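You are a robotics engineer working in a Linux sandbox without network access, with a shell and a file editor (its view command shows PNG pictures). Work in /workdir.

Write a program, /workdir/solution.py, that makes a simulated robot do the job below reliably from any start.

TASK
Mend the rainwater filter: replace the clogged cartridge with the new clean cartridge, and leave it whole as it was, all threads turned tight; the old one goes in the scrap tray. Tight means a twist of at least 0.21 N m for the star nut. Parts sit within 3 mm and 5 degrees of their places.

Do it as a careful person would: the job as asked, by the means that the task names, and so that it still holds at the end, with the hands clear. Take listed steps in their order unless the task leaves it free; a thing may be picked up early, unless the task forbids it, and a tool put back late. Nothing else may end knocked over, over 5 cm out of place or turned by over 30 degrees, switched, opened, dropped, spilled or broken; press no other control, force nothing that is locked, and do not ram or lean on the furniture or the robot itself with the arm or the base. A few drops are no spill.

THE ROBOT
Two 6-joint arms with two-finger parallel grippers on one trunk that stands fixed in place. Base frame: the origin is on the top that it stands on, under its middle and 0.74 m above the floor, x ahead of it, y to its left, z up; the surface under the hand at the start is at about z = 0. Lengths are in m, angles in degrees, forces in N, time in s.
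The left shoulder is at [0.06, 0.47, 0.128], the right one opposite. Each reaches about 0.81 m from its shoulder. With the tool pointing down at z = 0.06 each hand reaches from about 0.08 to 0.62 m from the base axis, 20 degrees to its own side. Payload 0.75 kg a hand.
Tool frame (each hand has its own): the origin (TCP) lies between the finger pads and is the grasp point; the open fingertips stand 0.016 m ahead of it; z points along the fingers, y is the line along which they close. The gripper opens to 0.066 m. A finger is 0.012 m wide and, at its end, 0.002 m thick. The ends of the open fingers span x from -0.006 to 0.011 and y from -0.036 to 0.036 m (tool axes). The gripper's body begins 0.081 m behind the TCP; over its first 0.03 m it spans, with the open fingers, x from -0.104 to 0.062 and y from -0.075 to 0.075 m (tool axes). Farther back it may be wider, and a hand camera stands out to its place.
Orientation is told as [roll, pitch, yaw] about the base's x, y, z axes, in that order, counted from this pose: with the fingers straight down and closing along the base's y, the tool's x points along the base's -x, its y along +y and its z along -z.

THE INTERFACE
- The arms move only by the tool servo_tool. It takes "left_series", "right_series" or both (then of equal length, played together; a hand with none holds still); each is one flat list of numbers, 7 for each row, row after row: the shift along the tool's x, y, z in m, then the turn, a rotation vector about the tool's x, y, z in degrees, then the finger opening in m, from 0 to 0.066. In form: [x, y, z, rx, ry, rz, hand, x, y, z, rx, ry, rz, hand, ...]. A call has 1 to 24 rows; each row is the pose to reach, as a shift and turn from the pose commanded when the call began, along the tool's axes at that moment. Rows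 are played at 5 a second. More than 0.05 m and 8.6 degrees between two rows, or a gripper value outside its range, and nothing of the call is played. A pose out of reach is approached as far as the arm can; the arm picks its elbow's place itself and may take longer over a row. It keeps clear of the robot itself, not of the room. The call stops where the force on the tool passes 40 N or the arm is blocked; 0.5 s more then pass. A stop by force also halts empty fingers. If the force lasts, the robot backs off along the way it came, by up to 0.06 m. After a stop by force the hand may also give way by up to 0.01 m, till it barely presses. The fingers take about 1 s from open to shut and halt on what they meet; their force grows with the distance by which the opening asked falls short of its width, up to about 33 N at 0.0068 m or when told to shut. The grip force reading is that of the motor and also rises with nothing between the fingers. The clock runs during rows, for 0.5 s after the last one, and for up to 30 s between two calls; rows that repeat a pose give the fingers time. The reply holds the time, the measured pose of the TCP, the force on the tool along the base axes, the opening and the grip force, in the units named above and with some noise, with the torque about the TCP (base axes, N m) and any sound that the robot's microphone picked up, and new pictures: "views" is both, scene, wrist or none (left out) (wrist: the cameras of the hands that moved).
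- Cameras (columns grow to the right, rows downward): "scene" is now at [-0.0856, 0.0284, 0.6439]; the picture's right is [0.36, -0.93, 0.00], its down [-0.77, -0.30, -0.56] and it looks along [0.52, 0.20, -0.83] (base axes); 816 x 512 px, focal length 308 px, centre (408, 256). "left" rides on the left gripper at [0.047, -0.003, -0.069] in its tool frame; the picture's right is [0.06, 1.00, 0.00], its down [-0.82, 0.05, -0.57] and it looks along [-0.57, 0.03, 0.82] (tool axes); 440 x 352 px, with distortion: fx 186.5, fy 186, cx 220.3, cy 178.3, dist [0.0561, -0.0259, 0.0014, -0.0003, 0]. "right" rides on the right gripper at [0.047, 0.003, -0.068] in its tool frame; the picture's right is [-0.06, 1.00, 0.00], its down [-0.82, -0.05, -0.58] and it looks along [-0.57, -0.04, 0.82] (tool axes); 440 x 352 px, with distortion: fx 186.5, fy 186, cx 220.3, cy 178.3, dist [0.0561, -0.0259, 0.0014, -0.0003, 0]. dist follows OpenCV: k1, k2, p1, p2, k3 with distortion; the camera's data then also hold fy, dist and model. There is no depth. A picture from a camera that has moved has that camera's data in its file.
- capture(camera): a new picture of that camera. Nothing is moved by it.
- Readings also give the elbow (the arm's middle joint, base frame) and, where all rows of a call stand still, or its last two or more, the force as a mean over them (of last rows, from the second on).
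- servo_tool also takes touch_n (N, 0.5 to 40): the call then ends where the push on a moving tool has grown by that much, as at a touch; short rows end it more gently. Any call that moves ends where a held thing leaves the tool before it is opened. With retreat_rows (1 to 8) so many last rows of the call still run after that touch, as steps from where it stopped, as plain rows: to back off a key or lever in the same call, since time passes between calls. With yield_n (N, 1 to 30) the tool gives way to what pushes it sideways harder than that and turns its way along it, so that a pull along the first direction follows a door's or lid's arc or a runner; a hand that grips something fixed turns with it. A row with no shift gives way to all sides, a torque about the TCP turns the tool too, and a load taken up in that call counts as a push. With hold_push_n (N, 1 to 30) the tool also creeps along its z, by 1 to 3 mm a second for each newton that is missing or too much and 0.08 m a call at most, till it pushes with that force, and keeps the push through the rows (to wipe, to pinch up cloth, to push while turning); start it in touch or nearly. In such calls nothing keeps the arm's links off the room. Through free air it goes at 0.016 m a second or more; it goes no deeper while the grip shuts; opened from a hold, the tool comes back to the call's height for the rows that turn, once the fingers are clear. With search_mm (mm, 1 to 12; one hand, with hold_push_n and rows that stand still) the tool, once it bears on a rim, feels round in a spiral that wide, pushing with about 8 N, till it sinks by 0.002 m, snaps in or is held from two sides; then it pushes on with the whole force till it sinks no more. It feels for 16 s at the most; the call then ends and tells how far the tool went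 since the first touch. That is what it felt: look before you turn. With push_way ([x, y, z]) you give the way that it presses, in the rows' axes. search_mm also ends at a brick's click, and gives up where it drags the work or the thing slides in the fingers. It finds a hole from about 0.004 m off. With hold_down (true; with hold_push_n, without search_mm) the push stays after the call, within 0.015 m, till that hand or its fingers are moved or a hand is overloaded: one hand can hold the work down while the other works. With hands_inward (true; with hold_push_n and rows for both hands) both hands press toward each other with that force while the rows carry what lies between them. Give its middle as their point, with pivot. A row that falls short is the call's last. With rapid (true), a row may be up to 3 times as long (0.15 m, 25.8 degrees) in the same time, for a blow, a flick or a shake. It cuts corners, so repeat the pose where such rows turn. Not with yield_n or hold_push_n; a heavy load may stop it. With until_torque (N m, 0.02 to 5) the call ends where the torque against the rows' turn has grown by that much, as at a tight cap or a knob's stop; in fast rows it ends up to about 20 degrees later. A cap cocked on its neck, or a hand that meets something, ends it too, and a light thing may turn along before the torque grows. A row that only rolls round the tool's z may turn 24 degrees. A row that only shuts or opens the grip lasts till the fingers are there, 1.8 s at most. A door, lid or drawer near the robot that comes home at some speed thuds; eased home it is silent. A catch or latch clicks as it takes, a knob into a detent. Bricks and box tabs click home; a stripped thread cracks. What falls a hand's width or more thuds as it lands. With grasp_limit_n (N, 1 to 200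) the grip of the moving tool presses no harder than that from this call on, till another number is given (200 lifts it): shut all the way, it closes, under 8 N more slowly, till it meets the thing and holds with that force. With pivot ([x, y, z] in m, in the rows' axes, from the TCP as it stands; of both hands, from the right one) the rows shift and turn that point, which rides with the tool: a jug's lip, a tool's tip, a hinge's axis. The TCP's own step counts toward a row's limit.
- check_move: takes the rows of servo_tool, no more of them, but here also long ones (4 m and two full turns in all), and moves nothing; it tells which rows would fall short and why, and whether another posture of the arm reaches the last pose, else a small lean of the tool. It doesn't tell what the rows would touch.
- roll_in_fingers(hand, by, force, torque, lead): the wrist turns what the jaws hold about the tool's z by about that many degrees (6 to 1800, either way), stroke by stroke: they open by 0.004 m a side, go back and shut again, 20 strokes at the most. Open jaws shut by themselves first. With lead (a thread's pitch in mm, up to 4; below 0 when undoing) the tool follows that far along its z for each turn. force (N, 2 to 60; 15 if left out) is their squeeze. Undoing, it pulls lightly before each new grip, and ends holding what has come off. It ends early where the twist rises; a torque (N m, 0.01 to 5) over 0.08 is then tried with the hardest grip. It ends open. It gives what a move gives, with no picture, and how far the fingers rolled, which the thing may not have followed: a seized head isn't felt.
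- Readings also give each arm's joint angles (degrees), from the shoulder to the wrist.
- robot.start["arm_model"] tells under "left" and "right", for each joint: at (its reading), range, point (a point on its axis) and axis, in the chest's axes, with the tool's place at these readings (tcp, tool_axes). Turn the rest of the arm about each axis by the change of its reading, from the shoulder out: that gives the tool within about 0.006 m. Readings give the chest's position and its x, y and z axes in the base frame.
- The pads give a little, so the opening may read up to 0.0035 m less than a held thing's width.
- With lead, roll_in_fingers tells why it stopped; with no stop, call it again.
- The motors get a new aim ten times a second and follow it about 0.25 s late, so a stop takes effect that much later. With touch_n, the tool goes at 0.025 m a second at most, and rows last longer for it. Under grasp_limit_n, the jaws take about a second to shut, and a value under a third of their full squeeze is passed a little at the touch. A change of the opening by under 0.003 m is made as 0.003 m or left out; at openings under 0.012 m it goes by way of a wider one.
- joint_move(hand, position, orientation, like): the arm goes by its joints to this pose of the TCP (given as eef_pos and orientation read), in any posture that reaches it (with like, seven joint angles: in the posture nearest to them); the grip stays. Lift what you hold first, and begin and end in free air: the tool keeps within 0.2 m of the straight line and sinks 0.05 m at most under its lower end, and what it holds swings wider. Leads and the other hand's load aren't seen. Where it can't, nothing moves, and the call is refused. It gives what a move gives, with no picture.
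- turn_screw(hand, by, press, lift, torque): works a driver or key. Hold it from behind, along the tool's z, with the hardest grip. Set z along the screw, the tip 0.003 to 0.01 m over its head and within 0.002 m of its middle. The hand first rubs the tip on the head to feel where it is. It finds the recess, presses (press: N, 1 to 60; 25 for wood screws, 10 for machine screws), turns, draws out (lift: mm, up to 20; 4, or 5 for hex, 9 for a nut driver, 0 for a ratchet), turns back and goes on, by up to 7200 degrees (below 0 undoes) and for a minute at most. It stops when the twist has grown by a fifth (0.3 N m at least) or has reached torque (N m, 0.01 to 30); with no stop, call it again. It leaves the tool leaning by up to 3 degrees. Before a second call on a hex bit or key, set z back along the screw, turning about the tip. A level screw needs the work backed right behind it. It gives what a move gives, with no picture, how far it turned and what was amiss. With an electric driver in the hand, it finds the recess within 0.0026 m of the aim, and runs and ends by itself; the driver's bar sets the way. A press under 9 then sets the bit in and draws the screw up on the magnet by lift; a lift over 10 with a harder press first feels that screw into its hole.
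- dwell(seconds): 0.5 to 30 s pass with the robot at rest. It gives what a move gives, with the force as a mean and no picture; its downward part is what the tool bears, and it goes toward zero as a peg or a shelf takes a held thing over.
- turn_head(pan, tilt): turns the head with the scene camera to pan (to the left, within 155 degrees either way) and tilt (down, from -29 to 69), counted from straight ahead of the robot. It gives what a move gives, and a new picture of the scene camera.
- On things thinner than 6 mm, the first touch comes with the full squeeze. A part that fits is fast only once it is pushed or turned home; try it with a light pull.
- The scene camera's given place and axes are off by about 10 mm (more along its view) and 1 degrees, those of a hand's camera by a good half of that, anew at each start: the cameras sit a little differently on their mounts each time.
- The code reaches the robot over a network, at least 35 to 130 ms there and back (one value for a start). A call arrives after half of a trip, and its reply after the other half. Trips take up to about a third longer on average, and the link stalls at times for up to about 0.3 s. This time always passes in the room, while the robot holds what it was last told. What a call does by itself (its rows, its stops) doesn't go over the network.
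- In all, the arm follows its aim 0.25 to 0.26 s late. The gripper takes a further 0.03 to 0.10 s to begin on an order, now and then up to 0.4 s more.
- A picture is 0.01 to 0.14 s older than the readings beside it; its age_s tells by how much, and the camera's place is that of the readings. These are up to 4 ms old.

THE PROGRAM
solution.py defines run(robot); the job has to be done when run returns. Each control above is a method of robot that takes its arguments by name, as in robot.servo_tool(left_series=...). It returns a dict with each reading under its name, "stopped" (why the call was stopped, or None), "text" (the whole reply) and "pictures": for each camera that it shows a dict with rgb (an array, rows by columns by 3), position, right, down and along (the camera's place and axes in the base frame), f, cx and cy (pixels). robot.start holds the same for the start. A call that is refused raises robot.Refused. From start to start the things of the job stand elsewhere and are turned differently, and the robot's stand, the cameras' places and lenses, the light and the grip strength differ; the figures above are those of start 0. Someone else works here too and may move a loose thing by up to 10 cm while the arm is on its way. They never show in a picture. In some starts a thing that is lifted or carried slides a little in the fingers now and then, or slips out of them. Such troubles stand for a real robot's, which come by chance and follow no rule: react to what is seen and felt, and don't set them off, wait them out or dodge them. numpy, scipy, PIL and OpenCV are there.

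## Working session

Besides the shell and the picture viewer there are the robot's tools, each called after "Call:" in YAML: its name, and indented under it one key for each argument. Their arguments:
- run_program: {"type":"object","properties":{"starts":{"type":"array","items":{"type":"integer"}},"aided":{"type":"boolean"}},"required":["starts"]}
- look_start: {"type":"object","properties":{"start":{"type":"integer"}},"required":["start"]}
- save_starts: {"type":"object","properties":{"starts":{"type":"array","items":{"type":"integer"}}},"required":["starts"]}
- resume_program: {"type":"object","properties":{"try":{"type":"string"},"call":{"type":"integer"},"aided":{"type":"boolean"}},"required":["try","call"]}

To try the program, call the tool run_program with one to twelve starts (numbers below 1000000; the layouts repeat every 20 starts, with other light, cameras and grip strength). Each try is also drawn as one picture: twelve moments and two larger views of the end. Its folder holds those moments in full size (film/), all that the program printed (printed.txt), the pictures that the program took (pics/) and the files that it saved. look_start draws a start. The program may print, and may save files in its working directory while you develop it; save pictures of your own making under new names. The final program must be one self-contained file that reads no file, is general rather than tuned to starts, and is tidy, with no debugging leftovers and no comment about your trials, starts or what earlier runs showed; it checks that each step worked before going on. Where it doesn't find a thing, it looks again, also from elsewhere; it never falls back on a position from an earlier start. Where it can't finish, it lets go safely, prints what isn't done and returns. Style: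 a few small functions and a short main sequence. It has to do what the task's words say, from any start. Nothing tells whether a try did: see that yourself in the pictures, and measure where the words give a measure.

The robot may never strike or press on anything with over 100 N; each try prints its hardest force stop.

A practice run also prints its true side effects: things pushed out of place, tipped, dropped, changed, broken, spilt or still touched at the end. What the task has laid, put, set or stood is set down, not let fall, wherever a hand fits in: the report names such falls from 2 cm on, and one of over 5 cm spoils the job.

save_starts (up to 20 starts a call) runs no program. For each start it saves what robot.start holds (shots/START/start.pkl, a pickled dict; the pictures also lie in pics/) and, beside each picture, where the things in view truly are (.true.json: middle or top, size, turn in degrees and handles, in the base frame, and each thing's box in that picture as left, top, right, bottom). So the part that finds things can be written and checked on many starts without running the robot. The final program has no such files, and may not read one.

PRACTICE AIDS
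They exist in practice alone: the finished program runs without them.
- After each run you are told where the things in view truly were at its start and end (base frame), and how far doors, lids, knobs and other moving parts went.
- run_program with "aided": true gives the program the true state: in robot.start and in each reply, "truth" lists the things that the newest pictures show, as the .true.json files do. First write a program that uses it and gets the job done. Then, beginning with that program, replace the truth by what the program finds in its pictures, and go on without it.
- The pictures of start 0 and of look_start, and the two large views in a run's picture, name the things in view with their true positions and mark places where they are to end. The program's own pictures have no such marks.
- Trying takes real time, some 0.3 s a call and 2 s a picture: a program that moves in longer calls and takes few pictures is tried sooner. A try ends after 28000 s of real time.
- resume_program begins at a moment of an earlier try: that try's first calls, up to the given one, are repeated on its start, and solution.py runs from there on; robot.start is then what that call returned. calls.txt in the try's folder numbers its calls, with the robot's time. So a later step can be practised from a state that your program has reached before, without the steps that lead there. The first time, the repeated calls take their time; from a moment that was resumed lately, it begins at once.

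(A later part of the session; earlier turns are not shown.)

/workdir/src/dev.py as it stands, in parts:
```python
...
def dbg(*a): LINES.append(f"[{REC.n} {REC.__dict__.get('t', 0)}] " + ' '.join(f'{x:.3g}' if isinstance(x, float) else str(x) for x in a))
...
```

```bash
cd /workdir
cat > d.sh <<'E'
#!/bin/bash
# d.sh run_start from to [pattern to drop]
awk -v a=${2:-0} -v b=${3:-99999} '{n=substr($1,2)+0; if(n>=a&&n<=b)print}' runs/$1/dbg.txt | grep -v "${4:-look \|settle\|survey}" | sed 's/; the commanded pose.*//; s/array//g; s/  */ /g; s/\[ /[/g; s/ \]/]/g; s/stopped in row/row/; s/the force on the tool changed by as much as was asked/touch/; s/servo_tool//' | cut -c1-230
E
echo ---1; ./d.sh 012_start1 216 240; echo ---5; ./d.sh 012_start5 188 280; echo ---7; ./d.sh 012_start7 353 400
```

```text
---1
[216 385.0] standing right nut (([0.65, -3.52, 0.62, 0. , 0. , -1.29]), ([250.22, -386.34, 33.62])) [([0.094, 0.157, 0.019], -35.0, 0), ([0.241, -0.38, 0.019], -99.0, 0)]
[216 385.0] checkpoint
[216 385.0] travel right [249.2 -385.98 82.43] [234.65 -407.95] [220.11 -429.91 317.9] [86.4 100.94 317.9] 0.558
[219 390.9] seek left nut 1 [0.84 0.84 0.66 0.85]
[219 390.9] grip cover right 0 -68.5
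[219 390.9] travel right [218.22 -429.04 320.3] [222.79 -227.61] [227.36 -26.18 188.] [320.3 188. 188.] 1.1
[222 396.4] merit cover [0.85] 88
[222 396.4] standing cover (([1.67, -0.05, 0.36, -0.02, 1.77, 0.93]), ([229.03, -26.23, 143.36])) [([0.22, -0.02, 0.095], -90.0, 0)]
[229 406.7] merit cover [0.98] 89
[229 406.7] hold cover (([-1.22, -0.43, -0.12, -0.12, -1.77, -0.55]), ([227.47, -26.48, 143.11, -0.15, -0. , 1.27])) [([0.22, -0.021, 0.095], -90.0, 0)]
[231 411.3] merit cover [0.99] 93
[231 411.3] hold cover (([0.01, 0.03, 0.03, 0.01, 0.03, 0.04]), ([227.62, -26.42, 229.15, -0.6 , 0.17, 1.51])) [([0.22, -0.021, 0.181], -89.0, 0)]
[231 411.3] travel right [229.38 -26.46 227.82] [163.81 -68.22] [98.24 -109.98 125.68] [250.24 643.38 643.38] 20.5
[233 412.6] >  ['right hand out of reach, approached as far as the arm can: row 4 (row 4: joint 5 at its end (1 is at the shoul']
[234 414.1] STOPPED row 1 steps farther than a row can; nothing moved
---5
[188 338.5] standing right nut (([0.13, -0.6 , 0.32, 0.02, -0.02, -1.09]), ([100.25, -260.05, 33.32])) [([0.35, 0.162, 0.019], 28.0, 0), ([0.097, -0.268, 0.019], 21.0, 0)]
[188 338.5] checkpoint
[188 338.5] travel right [98.81 -260.44 80.36] [120. -280.] [220.01 -430.01 318.2] [80.36 209. 318.2] 0.817
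[191 343.9] seek right nut 1 [0.84 0.6 0.82 0.58]
[191 343.9] grip cover right 0 -76
[191 343.9] travel right [219.21 -431.73 320.17] [195.97 -221.49] [172.72 -11.26 188.] [320.17 209.51 188.] 1.14
[194 349.4] merit cover [0.95] 103
[194 349.4] standing cover (([0.27, 0.18, 0.27, -0.26, 0.54, -0.05]), ([172.99, -11.07, 143.27])) [([0.17, -0.02, 0.095], -90.0, 0)]
[198 354.5] merit cover [0.96] 81
[198 354.5] hold cover (([-0.33, -0.21, -0.43, 0.03, -0.43, 0.06]), ([172.94, -11.23, 143. , -0.19, 0.02, 0.18])) [([0.17, -0.02, 0.095], -90.0, 0)]
[200 359.2] merit cover [0.99] 85
[200 359.2] hold cover (([-0.04, -0.12, 0.06, 0.16, -0.04, 0.05]), ([172.11, -12.08, 228.85, -0.59, 0.62, -0.06])) [([0.169, -0.021, 0.181], -90.0, 1)]
[200 359.2] travel right [172.5 -12.06 228.22] [140. -180.] [139.6 -190.03 126.37] [251.15 251.15 180.29] 0.864
[206 369.7] merit cover [0.93] 85
[206 369.7] hold cover (([-0.05, 0.12, 0.04, -0.12, -0.1 , 0.02]), ([141.32, -190.06, 126.25, -0.35, 0.26, 179.93])) [([0.138, -0.199, 0.078], 90.0, 0)]
[208 371.5] merit cover [0.91] 85
[208 371.5] hold cover (([0. , 0.01, -0.02, -0.02, -0.04, 0.03]), ([140.14, -190.04, 108.85, 0.31, -0.41, -179.98])) [([0.137, -0.199, 0.06], 90.0, 0)]
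[209 371.5] >  ['row 7 (right hand): touch
[212 376.5] seek cover 3 [0.7 0.44 0.48 0.47 0.61 0.59 0.57 0.64 0.53 0.59 0.59 0.57 0.18 0.21 0.13 0.16 0.16 0.15 0.17 0.12 0.32 0.15 0.16 0.13 0.25 0.23 0.2 0.22 0.15 0.27 0.23 0.17 0.25 0.26 0.19 0.18]
[212 376.5] standing cover (([-0.98, 0.08, -0.25, -0.42, -0.99, -0.54]), ([138.18, -188.84, 96.75])) [([0.136, -0.198, 0.049], 90.0, 0)]
[212 376.5] checkpoint
[212 376.5] travel right [138.23 -189.95 146.71] [160. -260.] [220.01 -430.01 318.2] [146.71 210.25 318.2] 0.929
[215 386.0] seek right nut 2 [0.78 0.82 0.78 0.4 0.77 0.77 0.49 0.48]
[215 386.0] grip strainer right 0 -0.96
[215 386.0] travel right [219.01 -430.46 320.95] [195.87 -220.86] [172.72 -11.26 162.] [320.95 209.64 170.21] 1.12
[219 392.6] merit strainer [0.96] 84
[219 392.6] standing strainer (([-0.1 , 0.4 , 0.19, -0.78, -0.18, -0.01]), ([172.62, -10.86, 117.19])) [([0.17, -0.02, 0.076], -90.0, 0)]
[225 401.9] merit strainer [0.96] 55
[225 401.9] hold strainer (([0.02, 0.16, -0.44, 0.28, -0.21, -0.]), ([173.12, -10.81, 116.7 , -0.52, -0.44, 0.15])) [([0.171, -0.02, 0.076], -90.0, 0)]
[227 406.1] merit strainer [0.95] 55
[227 406.1] hold strainer (([-0.02, 0. , -0.45, 0.41, -0.17, -0.]), ([172.88, -10.97, 191.36, -0.31, -0.53, 0.37])) [([0.171, -0.021, 0.15], -92.0, 0)]
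[227 406.1] travel right [172.95 -11.21 192.02] [300. -80.] [320.01 -90.26 111.66] [193.81 193.81 111.66] 0.666
[230 409.6] merit strainer [0.95] 56
[230 409.6] hold strainer (([0. , -0.03, 0.03, 0.1 , 0.21, 0.03]), ([320.23, -89.32, 111.61, 0.27, 0.28, -14.5])) [([0.317, -0.099, 0.071], -107.0, 0)]
[232 411.4] merit strainer [0.95] 56
[232 411.4] hold strainer (([0.03, -0.08, -0. , 0.14, -0.02, 0.01]), ([320.28, -90.87, 92.6 , 0.13, 0.12, -14.55])) [([0.317, -0.1, 0.052], -107.0, 0)]
[233 411.4] >  ['row 8 (right hand): touch
[236 416.8] standing strainer (([0.59, -0.04, -0.68, -0.12, -0.11, -0.62]), ([319.67, -91.87, 80.32])) [([0.316, -0.102, 0.04], -107.0, 0)]
[236 416.8] checkpoint
[236 416.8] travel right [319.35 -91.53 130.82] [240. -160.] [220.01 -430.01 318.2] [130.82 222.24 318.2] 1.05
[240 423.7] seek cover 1 [0.8 0.68 0.58 0.71 0.62 0.68 0.51 0.64 0.6 0.7 0.63 0.59]
[240 423.7] seek right nut 2 [0.82 0.79 0.83 0.56 0.68 0.7 0.6 0.58]
[240 423.7] grip clogged cartridge left 0 32.1
[240 423.7] travel left [218.22 430.2 320.04] [240. 60.] [172.72 -11.26 138.] [320.04 138. 138.] 1.06
[243 430.4] merit clogged cartridge [0.91] 94
[243 430.4] standing clogged cartridge (([-0.51, 0. , 1.38, 0.54, -0.29, 0.52]), ([172.21, -11.25, 94.38])) [([0.17, -0.02, 0.053], -90.0, 0)]
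[247 435.4] merit clogged cartridge [0.68 0.45 0.61 0.34 0.39 0.59 0.48 0.56 0.37 0.63] 57
[247 435.4] hold clogged cartridge (([-0.49, -0.64, 0.57, -0.6 , -0.43, -0.06]), ([172.09, -11.52, 94.48, -0.06, -0.75, 0.84])) [([0.17, -0.021, 0.053], -90.0, 1)]
[249 438.8] merit clogged cartridge [0.67 0.51 0.7 0.48 0.34 0.58 0.63 0.67 0.44 0.55] 85
[249 438.8] hold clogged cartridge (([-0.37, 0.31, -1.3 , -0.62, -0.83, 0.13]), ([171.82, -11.49, 139.03, 0.1 , -1.39, 0.9])) [([0.17, -0.02, 0.099], -90.0, 1)]
[249 438.8] travel left [171.83 -11.77 136.89] [240. 60.] [161.35 241.44 135.87] [142.82 142.82 142.33] 0.725
[254 445.0] merit clogged cartridge [0.89] 84
[254 445.0] hold clogged cartridge (([0.12, -1.1 , 0.43, 1.19, 0.39, 0.04]), ([161.32, 241.66, 142.52, 0.54, 0.2 , -26.43])) [([0.159, 0.234, 0.102], -117.0, 1)]
[255 445.0] tray 23.0 42.0
[255 445.0] travel left [161.06 242.51 139.93] [190.63 336.25] [220.19 429.99 318.2] [139.93 139.93 318.2] 0.795
[258 450.6] found scrap tray [161.96 241.22 0.] [([0.159, 0.232, 0.018], -116.0, 0)]
[258 450.6] travel left [221.58 432.28 316.75] [191.63 337.16] [161.68 242.03 135.43] [316.75 135.43 135.43] 0.787
[261 454.8] merit clogged cartridge [0.95] 84
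[261 454.8] hold clogged cartridge (([0.01, 0.08, -4.21, 0.17, -0.06, 0.09]), ([162.19, 241.64, 131.24, 0.37, 0.18, -26.08])) [([0.16, 0.234, 0.09], -116.0, 1)]
[262 454.8] tray 24.57129 42.0
[262 454.8] travel left [161.91 242.36 132.84] [191.05 336.18] [220.19 429.99 318.2] [135.84 135.84 318.2] 0.786
[265 460.3] found scrap tray [161.79 241.28 0.] [([0.159, 0.232, 0.018], -116.0, 0)]
[265 460.3] travel left [220.62 430.96 316.03] [191.06 336.49] [161.5 242.02 139.63] [316.03 139.63 139.63] 0.793
[268 464.5] merit clogged cartridge [0.93] 84
[268 464.5] hold clogged cartridge (([0. , -0.01, 0.04, 0.02, -0. , 0.08]), ([160.63, 239.31, 135.19, 0.26, -0.02, -26.13])) [([0.159, 0.231, 0.094], -117.0, 1)]
[269 464.5] tray 25.0 43.0
[269 464.5] travel left [160.38 240.06 136.78] [190.29 335.02] [220.19 429.99 318.2] [136.78 136.78 318.2] 0.791
[272 470.1] found scrap tray [161.94 241.47 0.] [([0.159, 0.232, 0.018], -116.0, 0)]
[272 470.1] travel left [219.84 429.17 316.96] [190.74 335.7] [161.65 242.23 139.59] [316.96 139.59 139.59] 0.792
[275 474.2] merit clogged cartridge [0.94] 84
[275 474.2] hold clogged cartridge (([0.01, -0.07, -0.24, 0.08, 0. , 0.08]), ([161.48, 241.71, 134.66, 0.48, 0.34, -26.09])) [([0.159, 0.234, 0.094], -117.0, 1)]
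[276 474.2] tray 22.0625 43.0
[276 474.2] travel left [161.21 242.53 136.5] [190.7 336.26] [220.19 429.99 318.2] [136.5 136.5 318.2] 0.788
[279 479.6] found scrap tray [161.89 241.52 0.] [([0.159, 0.232, 0.018], -116.0, 0)]
[279 479.6] MISHAP the tray is not where it seemed [([0.22, 0.421, 0.275], -59.0, 1)]
[279 479.6] travel left [220.18 430. 317.48] [249.66 430.1] [279.13 430.2 110.83] [317.48 110.83 110.83] 0.598
---7
[353 587.7] merit cover [0.98] 101
[353 587.7] standing cover (([0.15, 1.23, -1.01, -0.22, 0.29, 0.13]), ([340.47, -72.08, 141.99])) [([0.32, -0.069, 0.095], -90.0, 0)]
[353 587.7] checkpoint
[353 587.7] travel right [341.15 -71.56 191.91] [280.48 -250.73] [219.81 -429.91 317.9] [191.91 191.91 317.9] 1.08
[357 594.8] seek left nut 1 [0.58 0.57 0.57 0.6]
[357 594.8] seek right nut 1 [0.52 0.48 0.55 0.5]
[357 594.8] grip left nut left 0 -0.662
[357 594.8] travel left [219.05 429.48 319.95] [214.52 271.19] [210. 112.9 78.72] [319.95 100.16 78.72] 0.816
[360 600.4] standing left nut (([-0.44, -0.25, 0.19, -0.01, -0.02, -0.28]), ([209.56, 112.65, 33.91])) [([0.191, 0.116, 0.019], 22.0, 0), ([0.199, -0.267, 0.019], 24.0, 0)]
[367 611.0] merit left nut [1.] 28
[367 611.0] hold left nut (([0.2 , -0.06, -0.54, 0.02, 0. , 0.37]), ([209.76, 112.59, 33.37, -0.01, -0.01, 112.2])) [([0.191, 0.116, 0.019], 22.0, 0), ([0.199, -0.267, 0.019], 24.0, 0)]
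[369 613.1] merit left nut [1.] 28
[369 613.1] hold left nut (([0.04, -0.04, -0.09, -0.22, -0.1 , 0.04]), ([209.63, 114. , 51.93, -0.15, -0.12, 112.39])) [([0.191, 0.118, 0.038], 22.0, 0), ([0.199, -0.267, 0.019], 24.0, 0)]
[369 613.1] travel left [209.2 114.86 50.76] [220. 100.] [339.38 7.81 185.83] [51.85 185.85 185.85] 0.593
[372 619.6] merit left nut [1.] 28
[372 619.6] hold left nut (([-0.16, -0.03, 0.2 , 0.52, -0.21, 0.22]), ([339.72, 9.08, 185.04, 0.46, 0.72, -118.33])) [([0.32, 0.013, 0.171], 151.0, 0), ([0.199, -0.267, 0.019], 24.0, 0)]
[373 619.6] >  ['row 3 (left hand): touch
[374 621.1] merit left nut [0.93] 28
[374 621.1] hold left nut (([-0.05, -0.01, -0.2 , 0.69, -0.41, 0.31]), ([340.54, 8.12, 173.57, 1.2 , 1.4 , -118.17])) [([0.321, 0.012, 0.16], 151.0, 0), ([0.199, -0.267, 0.019], 24.0, 0)]
[381 632.4] >  ['row 2 (left hand): touch
[382 633.4] merit left nut [0.93] 28
[382 633.4] hold left nut (([0.22, 0.06, -0.25, -0.52, 0.28, -0.56]), ([340.96, 8.76, 172.39, -0.66, -0.59, -118.9])) [([0.321, 0.012, 0.159], 151.0, 2), ([0.199, -0.267, 0.019], 24.0, 0)]
[384 637.9] tug 2.15 [-8.6, 12.9, -5.3]
[386 639.0] >  ['heard: thud']
[391 650.1] MISHAP the fingers missed the left nut [([0.253, -0.028, 0.015], 138.0, 90), ([0.199, -0.267, 0.019], 24.0, 0)]
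[393 653.4] travel left [339.37 10.82 214.32] [279.68 220.45] [219.99 430.09 317.9] [214.32 214.32 317.9] 1.68
[396 659.3] seek left nut 2 [0.58 0.48 0.64 0.62 0.63 0.63 0.57 0.54]
[397 661.0] seek left nut 3 [0.67 0.58 0.52 0.4 0.61 0.52 0.63 0.73 0.57 0.67 0.46 0.58]
[397 661.0] found left nut [606.35 -307.02 33.04] [([0.253, -0.028, 0.015], 138.0, 90), ([0.199, -0.267, 0.019], 24.0, 0)]
[398 662.9] seek left nut 0 []
[398 662.9] seek right nut 1 [0.5 0.5 0.53 0.55]
[398 662.9] STOPPED the left nut is out of reach
```

View /workdir/runs/012_start5/film.png

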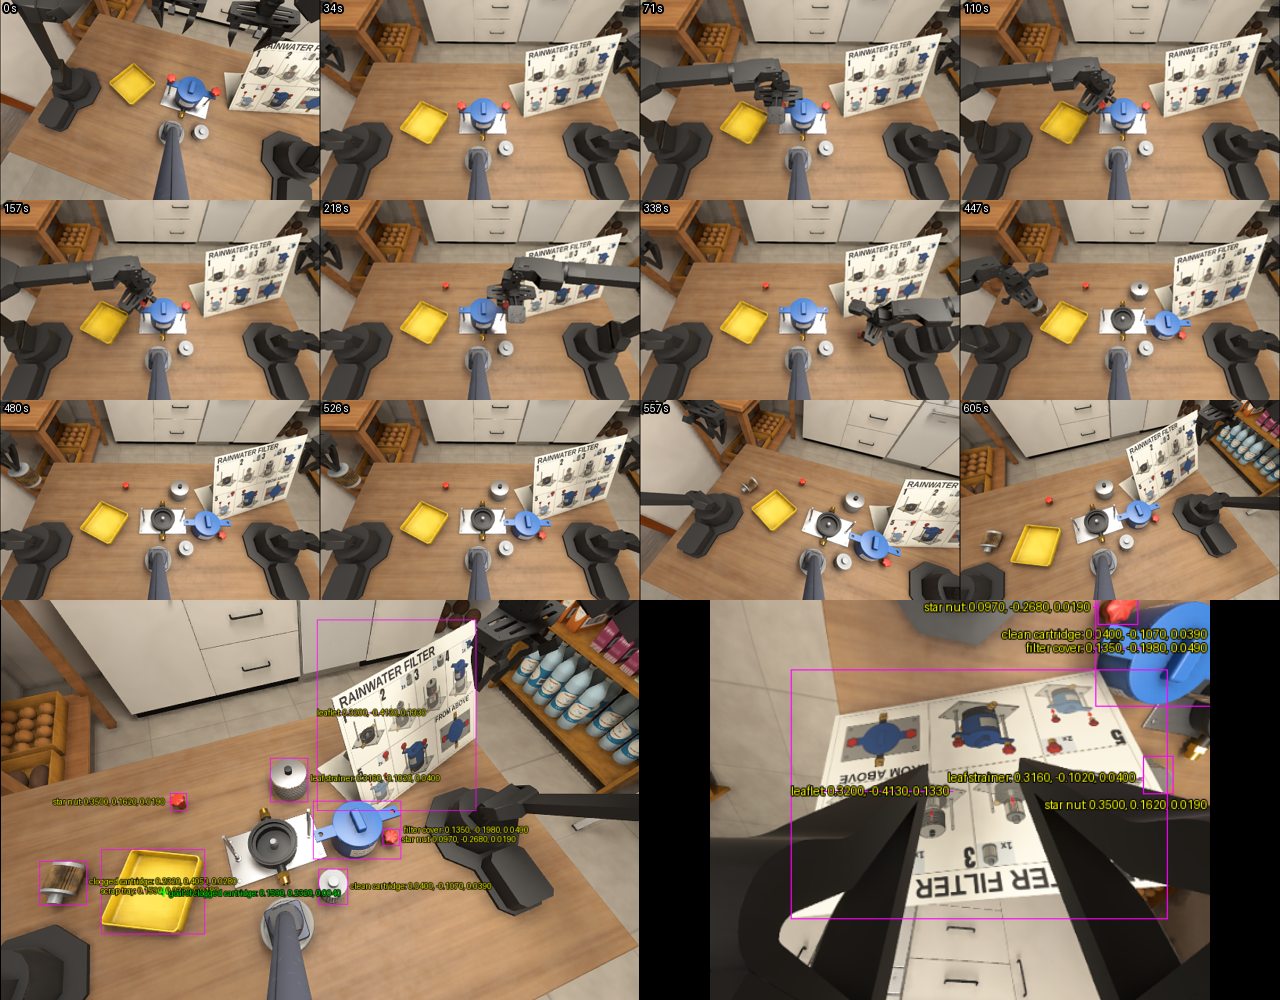

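```bash
cd /workdir && ls && wc -l src/*.py && cat src/a_geometry.py src/b_vision.py
```

```text
ba.py
build.py
cal2.pkl
d.sh
dims.py
e.py
e1.py
e2.py
e3.py
e4.py
e5.py
e6.py
e7.py
e8.py
e_common.py
full.py
geo.py
kin.py
mont.py
mounts.pkl
pics
runs
shots
solution.py
src
src_old
start0
t1.py
t10.py
t11.py
t12.py
t2.py
t3.py
t4.py
t5.py
t6.py
t7.py
t8.py
t9.py
trk.py
v
  213 src/a_geometry.py
  293 src/b_vision.py
  209 src/c_arm.py
  133 src/d_bench.py
   54 src/dev.py
  453 src/e_job.py
 1355 total
"""Change the cartridge of the rainwater filter.

The bolted filter is the landmark: each hand learns where it truly is by matching the filter's
outline in its own camera. Loose parts, standing or held, are measured by their outlines too.
Poses are 4 x 4 matrices in the base frame; lengths are in m, angles in rad unless said otherwise.
"""
from itertools import combinations

import cv2
import numpy as np
from scipy import ndimage
from scipy.spatial.transform import Rotation

inv, norm = np.linalg.inv, np.linalg.norm
DEG = np.pi / 180
UP = np.array([0.0, 0.0, 1.0])
FINGERS_DOWN = np.diag([-1.0, 1.0, -1.0])
OPEN = 0.066
STUD_Y = 0.082


class Mishap(Exception):
    """Something went wrong that another attempt may put right."""


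class Lost(Mishap):
    """A part is no longer where it was believed to be."""


class Failed(Exception):
    """A step cannot be done."""


# ---------------------------------------------------------------- poses and shapes

def pose_of(position, rotation=np.eye(3)):
    pose = np.eye(4)
    pose[:3, :3], pose[:3, 3] = rotation, position
    return pose


def turn(vector):
    return Rotation.from_rotvec(vector).as_matrix()


def nudged(pose, step):
    """The pose shifted by step[:3] and turned about its own origin by step[3:]."""
    return pose_of(pose[:3, 3] + step[:3], turn(step[3:]) @ pose[:3, :3])


def step_to(goal, pose):
    spin = Rotation.from_matrix(goal[:3, :3] @ pose[:3, :3].T).as_rotvec()
    return np.r_[goal[:3, 3] - pose[:3, 3], spin]


def raised(pose, height):
    return pose_of(UP * height) @ pose


def spun(pose, angle):
    return nudged(pose, np.r_[0, 0, 0, UP * angle])


def upright(pose):
    return pose_of(pose[:3, 3], turn(UP * yaw_of(pose)))


def apart(pose, other):
    return norm(pose[:2, 3] - other[:2, 3])


def at_height(pose, z):
    return raised(pose, z - pose[2, 3])


def apply(pose, points):
    return points @ pose[:3, :3].T + pose[:3, 3]


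def yaw_of(pose):
    return np.arctan2(-pose[0, 1], pose[1, 1])


def tilt_of(pose):
    return np.arccos(np.clip(pose[2, 2], -1, 1))


def wrapped(angle, period=2 * np.pi):
    return (angle + period / 2) % period - period / 2


def slopes(function, size):
    """The Jacobian of a function at zero."""
    zero = function(np.zeros(size))
    return np.array([function(1e-6 * unit) - zero for unit in np.eye(size)]).T / 1e-6


def spread(mm, degrees):
    """The covariance of a pose from its standard deviations."""
    return np.diag(np.r_[np.ones(3) * mm / 1000, np.ones(3) * degrees * DEG] ** 2)


def ring(radius, y=0.0, lobes=0.0):
    count = 48 if lobes else int(np.clip(radius * 1800, 16, 72))
    angle = np.arange(count) * 2 * np.pi / count
    radii = radius + lobes * np.cos(6 * angle)
    return np.c_[radii * np.cos(angle), radii * np.sin(angle) + y]


def oblong(half_x, half_y):
    corners = np.array([[1, -1], [1, 1], [-1, 1], [-1, -1], [1, -1]]) * [half_x, half_y]
    return np.vstack([np.linspace(a, b, int(norm(b - a) / 0.004) + 1, endpoint=False)
                      for a, b in zip(corners, corners[1:])])


class Prism:
    """An upright piece of a part. `edges` names those that show: the top's far and near rim,
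    the foot and the sides. No edge shows against another prism of the same `paint`."""

    def __init__(self, corners, foot, top, edges="", paint=None):
        self.corners, self.foot, self.top, self.edges, self.paint = corners, foot, top, edges, paint
        sides = np.roll(corners, -1, 0) - corners
        self.middles = corners + sides / 2
        self.tangents = np.c_[sides, np.zeros(len(sides))] / norm(sides, axis=1)[:, None]
        self.normals = np.cross(self.tangents, UP)
        self.faces = np.vstack([np.unique(self.normals.round(6), axis=0), UP, -UP])
        self.limits = np.r_[(self.faces[:-2, :2] @ corners.T).max(1), top, -foot]

    def outline(self, eye):
        """Rows of point and tangent along the edges that are seen from the eye."""
        front = ((eye[:2] - self.middles) * self.normals[:, :2]).sum(1) > 0
        rims = {"far": (self.top, ~front & (eye[2] > self.top)), "near": (self.top, front),
                "foot": (self.foot, front | (eye[2] < self.foot))}
        rows = [np.c_[self.middles, np.full(len(front), z), self.tangents][shown & (name in self.edges)]
                for name, (z, shown) in rims.items()]
        if "sides" in self.edges:
            rows += [np.r_[corner, z, UP] for corner in self.corners[front != np.roll(front, 1)]
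                     for z in np.arange(self.foot + 0.003, self.top - 0.001, 0.005)]
        return np.vstack(rows)

    def crosses(self, eye, points, reach):
        """Which lines of sight meet the prism within `reach` times the way to their point."""
        rate = (points - eye) @ self.faces.T + 1e-12
        hit = (self.limits + 0.0005 - self.faces @ eye) / rate
        return np.where(rate < 0, hit, 0).max(1) < np.where(rate > 0, hit, reach).min(1).clip(max=reach)


class Part:
    """A rigid thing. Its origin is where it is gripped, `height` over its foot, and it looks the
    same after a turn by `period` (None if round). Over its `seat` it has to rise by `depth` to
    come free, and the last `fit` of its way down is a close fit. What is `fixed` is a landmark."""

    def __init__(self, name, prisms, colour=None, height=0.0, width=0.0, period=None, depth=0.0, fit=0.0):
        self.name, self.prisms, self.colour, self.period = name, prisms, colour, period
        self.height, self.width, self.depth, self.fit = height, width, depth, fit
        self.corners = np.vstack([np.c_[prism.corners, np.full(len(prism.corners), z - height)]
                                  for prism in prisms for z in (prism.foot, prism.top)])
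        self.radius = norm(self.corners[:, :2], axis=1).max()
        self.pose = self.seat = None
        self.fixed = False

    def frame(self):
        return self.pose @ pose_of(-UP * self.height)

    def spins(self, pose):
        """The poses that differ from this one only by a turn that changes nothing."""
        angles = np.arange(0, 2 * np.pi - 1e-6, self.period or 15 * DEG)
        return [pose @ pose_of(0, turn(UP * angle)) for angle in angles]


def make_base():
    studs = [Prism(ring(0.0037, y), 0.012, 0.134, "far sides") for y in (STUD_Y, -STUD_Y)]
    return Part("base", studs + [Prism(oblong(0.0584, 0.1033), 0, 0.005, "far"),
                                 Prism(oblong(0.095, 0.009), 0.012, 0.032),
                                 Prism(ring(0.053), 0.006, 0.0453, "far"),
                                 Prism(ring(0.0451), 0.045, 0.0453, "far"),
                                 Prism(ring(0.0062), 0.044, 0.0445, "far near")])


def make_cover():
    prisms = [Prism(ring(0.0528), 0, 0.0772, "far", "blue"),
              Prism(oblong(0.0129, 0.0949), 0.0712, 0.078, "far foot", "blue"),
              Prism(oblong(0.025, 0.01), 0.079, 0.098)]
    return Part("cover", prisms, "blue", height=0.097, width=0.02, period=np.pi, depth=0.069, fit=0.053)


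def make_nut(name):
    prisms = [Prism(ring(0.0154, lobes=0.0014), 0.0244, 0.0367, "far foot sides"), Prism(ring(0.008), 0, 0.023)]
    return Part(name, prisms, "red", height=0.033, width=0.031, period=np.pi / 3, depth=0.01, fit=0.01)


def make_strainer():
    prisms = [Prism(ring(0.0427), 0, 0.0628, "far near"), Prism(ring(0.0088), 0.0638, 0.0788, "far foot sides")]
    return Part("strainer", prisms, "pale", height=0.081, width=0.018, depth=0.056, fit=0.01)


def make_cartridge(name):
    prisms = [Prism(ring(0.0277), 0, 0.06, "far near foot sides"),
              Prism(ring(0.0107), 0.061, 0.0777, "far near foot sides")]
    return Part(name, prisms, "pale", height=0.079, width=0.022, depth=0.032, fit=0.03)


def make_tray():
    walls = [Prism(oblong(*halves) + side * np.array(middle), 0, 0.035) for side in (1, -1)
             for halves, middle in (((0.0015, 0.075), (0.0735, 0)), ((0.075, 0.0015), (0, 0.0735)))]
    return Part("scrap tray", walls)


def make_stand():
    feet = [Prism(ring(0.1, y) + [0.06, 0], 0, 0.12) for y in (0.47, -0.47)]
    return Part("stand", [Prism(ring(0.03), 0, 0.7), Prism(ring(0.06), 0, 0.02), *feet])


# ---------------------------------------------------------------- pictures

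FINGER = np.array([[14.45, 15.39, -15], [8.39, 1.59, 16], [8.38, 0, 16], [-1.5, 0, 16],
                   [-16.54, 4.14, -25]]) / 1000


def camera_pose(picture):
    axes = np.array([picture["right"], picture["down"], picture["along"]]).T
    return pose_of(picture["position"], Rotation.from_matrix(axes).as_matrix())


def sample(image, pixels):
    pixels = np.nan_to_num(pixels).clip(-1e4, 1e4).astype(np.float32)
    return cv2.remap(image, pixels[..., 0], pixels[..., 1], cv2.INTER_LINEAR,
                     borderMode=cv2.BORDER_REPLICATE)


class View:
    """A picture with the pose of its camera; `blind` marks what the fingers cover."""

    def __init__(self, picture, pose):
        self.rgb, self.pose = np.asarray(picture["rgb"], np.uint8), pose
        self.focal = np.array([picture["f"], picture.get("fy", picture["f"])])
        self.centre = np.array([picture["cx"], picture["cy"]])
        self.dist = np.array(picture.get("dist", np.zeros(5)), float)
        self.smooth = cv2.GaussianBlur(self.rgb.astype(np.float32), (0, 0), 0.7)
        self.blind = np.pad(np.zeros(np.array(self.rgb.shape[:2]) - 8, np.uint8), 4, constant_values=1)

    def pixels(self, points):
        local = apply(inv(self.pose), points)
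        x, y = (np.clip(local[..., i] / np.maximum(local[..., 2], 1e-3), -1.5, 1.5) for i in (0, 1))
        k1, k2, p1, p2, k3 = self.dist
        r = x * x + y * y
        gain = 1 + r * (k1 + r * (k2 + r * k3))
        bent = np.stack([x * gain + 2 * p1 * x * y + p2 * (r + 2 * x * x),
                         y * gain + 2 * p2 * x * y + p1 * (r + 2 * y * y)], -1)
        return bent * self.focal + self.centre

    def on_level(self, pixels, z):
        """Where the pixels' lines of sight meet the height z."""
        flat = (np.reshape(pixels, (-1, 1, 2)) - self.centre) / self.focal
        flat = cv2.undistortPoints(flat, np.eye(3), self.dist)[:, 0]
        rays = np.c_[flat, np.ones(len(flat))] @ self.pose[:3, :3].T
        return self.pose[:3, 3] + rays * ((z - self.pose[2, 3]) / np.minimum(rays[:, 2:], -1e-3))

    def shows(self, pixels):
        return sample(self.blind, np.reshape(pixels, (-1, 1, 2)))[:, 0] == 0

    def across(self, outline):
        """The outline's pixels and the directions across it."""
        pixels = self.pixels(outline[:, :3])
        along = self.pixels(outline[:, :3] + 1e-4 * outline[:, 3:]) - pixels
        return pixels, along[:, ::-1] * [-1, 1] / (norm(along, axis=1)[:, None] + 1e-12)

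    def contrast(self, pixels, normals, offsets):
        """The change of colour per pixel at these offsets across an outline."""
        line = pixels[:, None] + offsets[:, None] * normals[:, None]
        half, along = normals[:, None] / 2, normals[:, None, ::-1] * [1, -1]
        return norm(sum(sample(self.smooth, line + k * along + half)
                        - sample(self.smooth, line + k * along - half) for k in (-1, 0, 1)), axis=2) / 3

    def edges_near(self, pixels, normals, window):
        """The offset and the strength of the likeliest edge beside each pixel."""
        offsets = np.arange(-window - 0.5, window + 0.6, 0.5)
        strength = self.contrast(pixels, normals, offsets)
        before, here, after = strength[:, :-2], strength[:, 1:-1], strength[:, 2:]
        score = (here > before) * (here >= after) * here * np.exp(-0.5 * (offsets[1:-1] / window) ** 2)
        exact = offsets[1:-1] + 0.25 * (before - after) / np.minimum(before - 2 * here + after, -1e-6)
        best = np.arange(len(pixels)), score.argmax(1)
        return exact[best].clip(-window, window), score[best]

    def mask(self, colour):
        """Which pixels have a colour; "pale" and "table" are judged against the table's wood."""
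        tint = np.log(self.smooth + 8)
        red, green, blue = np.moveaxis(self.smooth + 8, 2, 0)
        woody = (abs(red / green - 1.3) < 0.2) & (abs(green / blue - 1.4) < 0.3)
        tint -= np.median(tint[woody], axis=0) if woody.any() else 0
        light, bluish = tint.mean(2), (blue > 1.45 * red) & (blue > 1.1 * green)
        return {"red": (red > 1.9 * green) & (green < 1.35 * blue) & (red > 1.6 * blue),
                "blue": bluish,
                "yellow": (green > 2.0 * blue) & (green > 0.68 * red),
                "pale": (tint[..., 2] > tint[..., 0] + 0.25) & (tint[..., 2] > 0.15) & ~bluish,
                "table": (norm(tint - light[..., None], axis=2) < 0.14) & (abs(light) < 0.7)}[colour]

    def on_grid(self, colour, points):
        """For a grid of points: which have the colour, and which show at all."""
        pixels = self.pixels(points)
        shown = sample(self.blind, pixels) == 0
        return shown * sample(self.mask(colour).astype(np.float32), pixels), shown.astype(np.float32)

    def patches(self, colour):
        """The pixels of each patch of a colour, the largest first."""
        labels, _ = ndimage.label(ndimage.binary_opening(self.mask(colour) & (self.blind == 0)))
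        found = [np.c_[x, y] for y, x in ndimage.value_indices(labels, ignore_value=0).values()]
        return sorted((pixels for pixels in found if len(pixels) > 25), key=len, reverse=True)


def in_line(eye, part, other):
    """Whether two parts may overlap as seen from the eye."""
    ways = [apply(thing.pose, thing.corners.mean(0)) - eye for thing in (part, other)]
    sizes = [np.arcsin(min(1, (thing.radius + 0.03) / norm(way))) for thing, way in zip((part, other), ways)]
    return np.arccos(np.clip(ways[0] @ ways[1] / norm(ways[0]) / norm(ways[1]), -1, 1)) < sum(sizes)


def seen_outline(view, part, parts):
    """The part's edges in the base frame, without those that something hides."""
    frame, eye = part.frame(), view.pose[:3, 3]
    pieces = [(prism, inv(other.frame())) for other in {part, *parts} if in_line(eye, part, other)
              for prism in other.prisms]
    seen = [np.zeros((0, 6))]
    for prism in part.prisms:
        rows = prism.outline(apply(inv(frame), eye))
        if not len(rows):
            continue
        rows = np.c_[apply(frame, rows[:, :3]), rows[:, 3:] @ frame[:3, :3].T]
        rows = rows[view.shows(view.pixels(rows[:, :3]))]
        for other, back in pieces:
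            if other is not prism:
                reach = 3 if prism.paint and prism.paint == other.paint else 0.99
                rows = rows[~other.crosses(apply(back, eye), apply(back, rows[:, :3]), reach)]
        seen.append(rows)
    return np.vstack(seen)


class Match:
    """Lays outlines on the edges in their views by one rigid step about `pivot`.

    `outlines` gives pairs of view and outline for such a motion. `share` is the part of the
    outlines that ends on an edge, and `weight` how well the edges pin the step down."""

    def __init__(self, outlines, pivot, doubt, windows=(6, 4, 3, 2, 2), first=np.zeros(6)):
        self.pivot, self.step = pose_of(pivot), first
        self.share, self.count, self.weight = 0.0, 0, np.zeros((6, 6))
        for window in windows:
            found = [self.measure(view, outline, window)
                     for view, outline in outlines(self.motion()) if len(outline)]
            if found:
                self.improve(*map(np.concatenate, zip(*found)), inv(doubt), window)

    def motion(self, more=0):
        return nudged(self.pivot, self.step + more) @ inv(self.pivot)

    def measure(self, view, outline, window):
        pixels, normals = view.across(outline)
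        points = apply(inv(self.motion()), outline[:, :3])
        rates = slopes(lambda more: (view.pixels(apply(self.motion(more), points)) * normals).sum(1), 6)
        return (rates, *view.edges_near(pixels, normals, window))

    def improve(self, rates, offsets, strength, prior, window):
        more = np.zeros(6)
        for _ in range(4):
            trust = np.clip(strength / 12, 0, 1) ** 2 / (1 + (4 * (offsets - rates @ more) / window) ** 2)
            self.weight = rates.T @ (rates * trust[:, None])
            more = np.linalg.solve(self.weight + prior, rates.T @ (trust * offsets) - prior @ self.step)
        self.step, self.count = self.step + more, len(offsets)
        self.share = np.mean((abs(offsets - rates @ more) < 1) & (strength > 4))


def moved(outline, motion):
    return np.c_[apply(motion, outline[:, :3]), outline[:, 3:] @ motion[:3, :3].T]


def match_landmarks(view, parts, doubt, **options):
    """Matches the fixed parts about the camera, which thus truly lies the opposite step away."""
    believed = view.pose

    def outlines(motion):
        view.pose = inv(motion) @ believed
        outline = np.vstack([seen_outline(view, part, parts) for part in parts if part.fixed])
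        view.pose = believed
        return [(view, moved(outline, motion))]
    return Match(outlines, believed[:3, 3], doubt, **options)


def seek_landmarks(view, parts, doubt, nut):
    """Matches the fixed parts from far off: tries guesses that lay the nut on a red patch."""
    eye, knob, dice = pose_of(view.pose[:3, 3]), nut.pose[:3, 3], np.random.default_rng(0)
    rates = slopes(lambda step: view.pixels(apply(nudged(eye, step) @ inv(eye), knob)), 6)
    gain = doubt @ rates.T @ inv(rates @ doubt @ rates.T + 4 * np.eye(2))
    misses = [patch.mean(0) - view.pixels(knob) for patch in view.patches("red")[:4]]
    for attempt in range(15):
        for miss in sorted((miss for miss in misses if norm(miss) < 90), key=norm):
            first = dice.multivariate_normal(np.zeros(6), doubt) * (attempt > 0)
            match = match_landmarks(view, parts, doubt, first=first + gain @ (miss - rates @ first),
                                    windows=(14, 12, 10, 7, 5, 3, 2, 2))
            if match.share > 0.8 and match.count > 80:
                return match
    return None


def match_part(views, part, parts, guess, doubt, **options):
    """Matches one part near a guess; the result also has the `pose` that fits and its `merit`."""
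    believed = part.pose

    def outlines(motion):
        part.pose = motion @ guess
        return [(view, seen_outline(view, part, parts)) for view in views]
    match = Match(outlines, guess[:3, 3], doubt, **options)
    part.pose, match.pose = believed, match.motion() @ guess
    match.merit = match.share * min(1, match.count / 20)
    return match


def likely_places(view, part, centre, reach, step=0.003):
    """Where, near a pose, the part's colour fills the round of its top and not the ring about it."""
    top = part.prisms[0]
    radius, cells = norm(top.corners, axis=1).min(), int((reach + 0.1) / step)
    shifts = np.dstack([*np.mgrid[-cells:cells + 1, -cells:cells + 1] * step, np.zeros((2 * cells + 1,) * 2)])
    coloured, shown = view.on_grid(part.colour, centre[:3, 3] + UP * (top.top - part.height) + shifts)
    away, cut = norm(shifts, axis=2), slice(cells - 33, cells + 34)
    inner, outer = (cv2.filter2D(coloured, -1, kernel) / np.maximum(cv2.filter2D(shown, -1, kernel), 0.5)
                    for area in (away < radius, abs(away - 1.25 * radius - 0.003) < 0.15 * radius + 0.002)
                    for kernel in [area[cut, cut] / area.sum()])
    score, places = (inner - outer) * (away < reach), []
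    while score.max() > 0.3 and len(places) < 5:
        shift = shifts.reshape(-1, 3)[score.argmax()]
        places.append(pose_of(shift) @ centre)
        score[norm(shifts - shift, axis=2) < radius] = 0
    return places


def seek_part(view, part, parts, centre, reach):
    """The pose of a part that stands at `centre` or within `reach` of it, or None."""
    doubt = spread([8, 8, 1.5], [0.7, 0.7, 12])
    alike = [other for other in parts if other is not part and other.colour == part.colour]
    places = [place for place in likely_places(view, part, centre, reach)
              if all(apart(place, other.pose) > other.radius for other in alike)]
    turns = sorted(np.arange(-0.5, 0.5, 15 * DEG / part.period) * part.period, key=abs) if part.period else [0]
    found = []
    for place in sorted(places[:3], key=lambda place: apart(place, centre) > 0.015):
        for angle in turns:
            found.append(match_part([view], part, parts, spun(place, angle), doubt, windows=(10, 7, 5, 3, 2, 2)))
            if found[-1].merit > 0.85:
                return found[-1].pose
    best = max(found, key=lambda match: match.merit, default=None)
    dbg('seek', part.name, len(places), np.array([m.merit for m in found]))  #dev
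    return best.pose if best and best.merit > 0.65 else None


def seek_tray(view):
    """The pose of a yellow square of the tray's size, or None."""
    for patch in view.patches("yellow"):
        middle, sides, angle = cv2.minAreaRect(view.on_level(patch, 0.025)[:, :2].astype(np.float32))
        if 0.135 < min(sides) and max(sides) < 0.19:
            return pose_of([*middle, 0], turn(UP * angle * DEG))
    return None


def likely_filters(view):
    """Poses of the filter's foot at which two red nuts stand on either side of a blue cover."""
    knobs = [view.on_level(patch.mean(0), 0.153)[0] for patch in view.patches("red")[:12]]
    for right, left in combinations(sorted(knobs, key=lambda knob: knob[1]), 2):
        middle, across = (left + right) / 2, left - right
        blue, _ = view.on_grid("blue", middle[None, None] - UP * 0.03)
        if abs(norm(across) - 2 * STUD_Y) < 0.025 and blue.any():
            yield pose_of(middle * [1, 1, 0], turn(UP * np.arctan2(-across[0], across[1])))


def finger_corners(opening):
    return [(FINGER + [0, opening / 2, 0]) * [1, side, 1] for side in (1, -1)]


def finger_outline(opening):
    """The fingers' edges in the tool frame, with the finger always on the same side."""
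    return np.array([np.r_[a + (b - a) * (k + 0.5) / count, side * (b - a) / norm(b - a)]
                     for side, corners in zip((1, -1), finger_corners(opening))
                     for a, b, count in zip(corners, corners[1:], (14, 1, 4, 14)) for k in range(count)])


def blind_fingers(view, tool, opening):
    for corners in finger_corners(opening):
        edge = view.pixels(apply(tool, corners))
        outer, inner = edge[0] + 6 * (edge[0] - edge[1]), edge[4] + 6 * (edge[4] - edge[3])
        shape = [np.vstack([outer, edge, inner]).round().astype(np.int32)]
        cv2.fillPoly(view.blind, shape, 1)
        cv2.polylines(view.blind, shape, True, 1, 7)


def find_mount(shots):
    """The camera's true pose in the tool frame, from pairs of a view in that frame and an opening."""
    shifts = np.mgrid[-9:10, -9:10, -12:13].reshape(3, -1).T * 0.002
    score = 0
    for view, opening in shots:
        outline = finger_outline(opening)
        pixels, normals = view.pixels(outline[:, :3] + shifts[:, None]), view.across(outline)[1]
        light = np.log(view.smooth.max(2) + 10)
        score += (sample(light, pixels - 3 * normals) - sample(light, pixels + 3 * normals)).clip(-1, 1).sum(1)
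    told = shots[0][0].pose
    match = Match(lambda motion: [(view, moved(finger_outline(opening), motion)) for view, opening in shots],
                  told[:3, 3], spread(20, 1.5), (5, 4, 3, 2, 2), np.r_[shifts[abs(score).argmax()], 0, 0, 0])
    return inv(match.motion()) @ told if match.share > 0.7 else None
```

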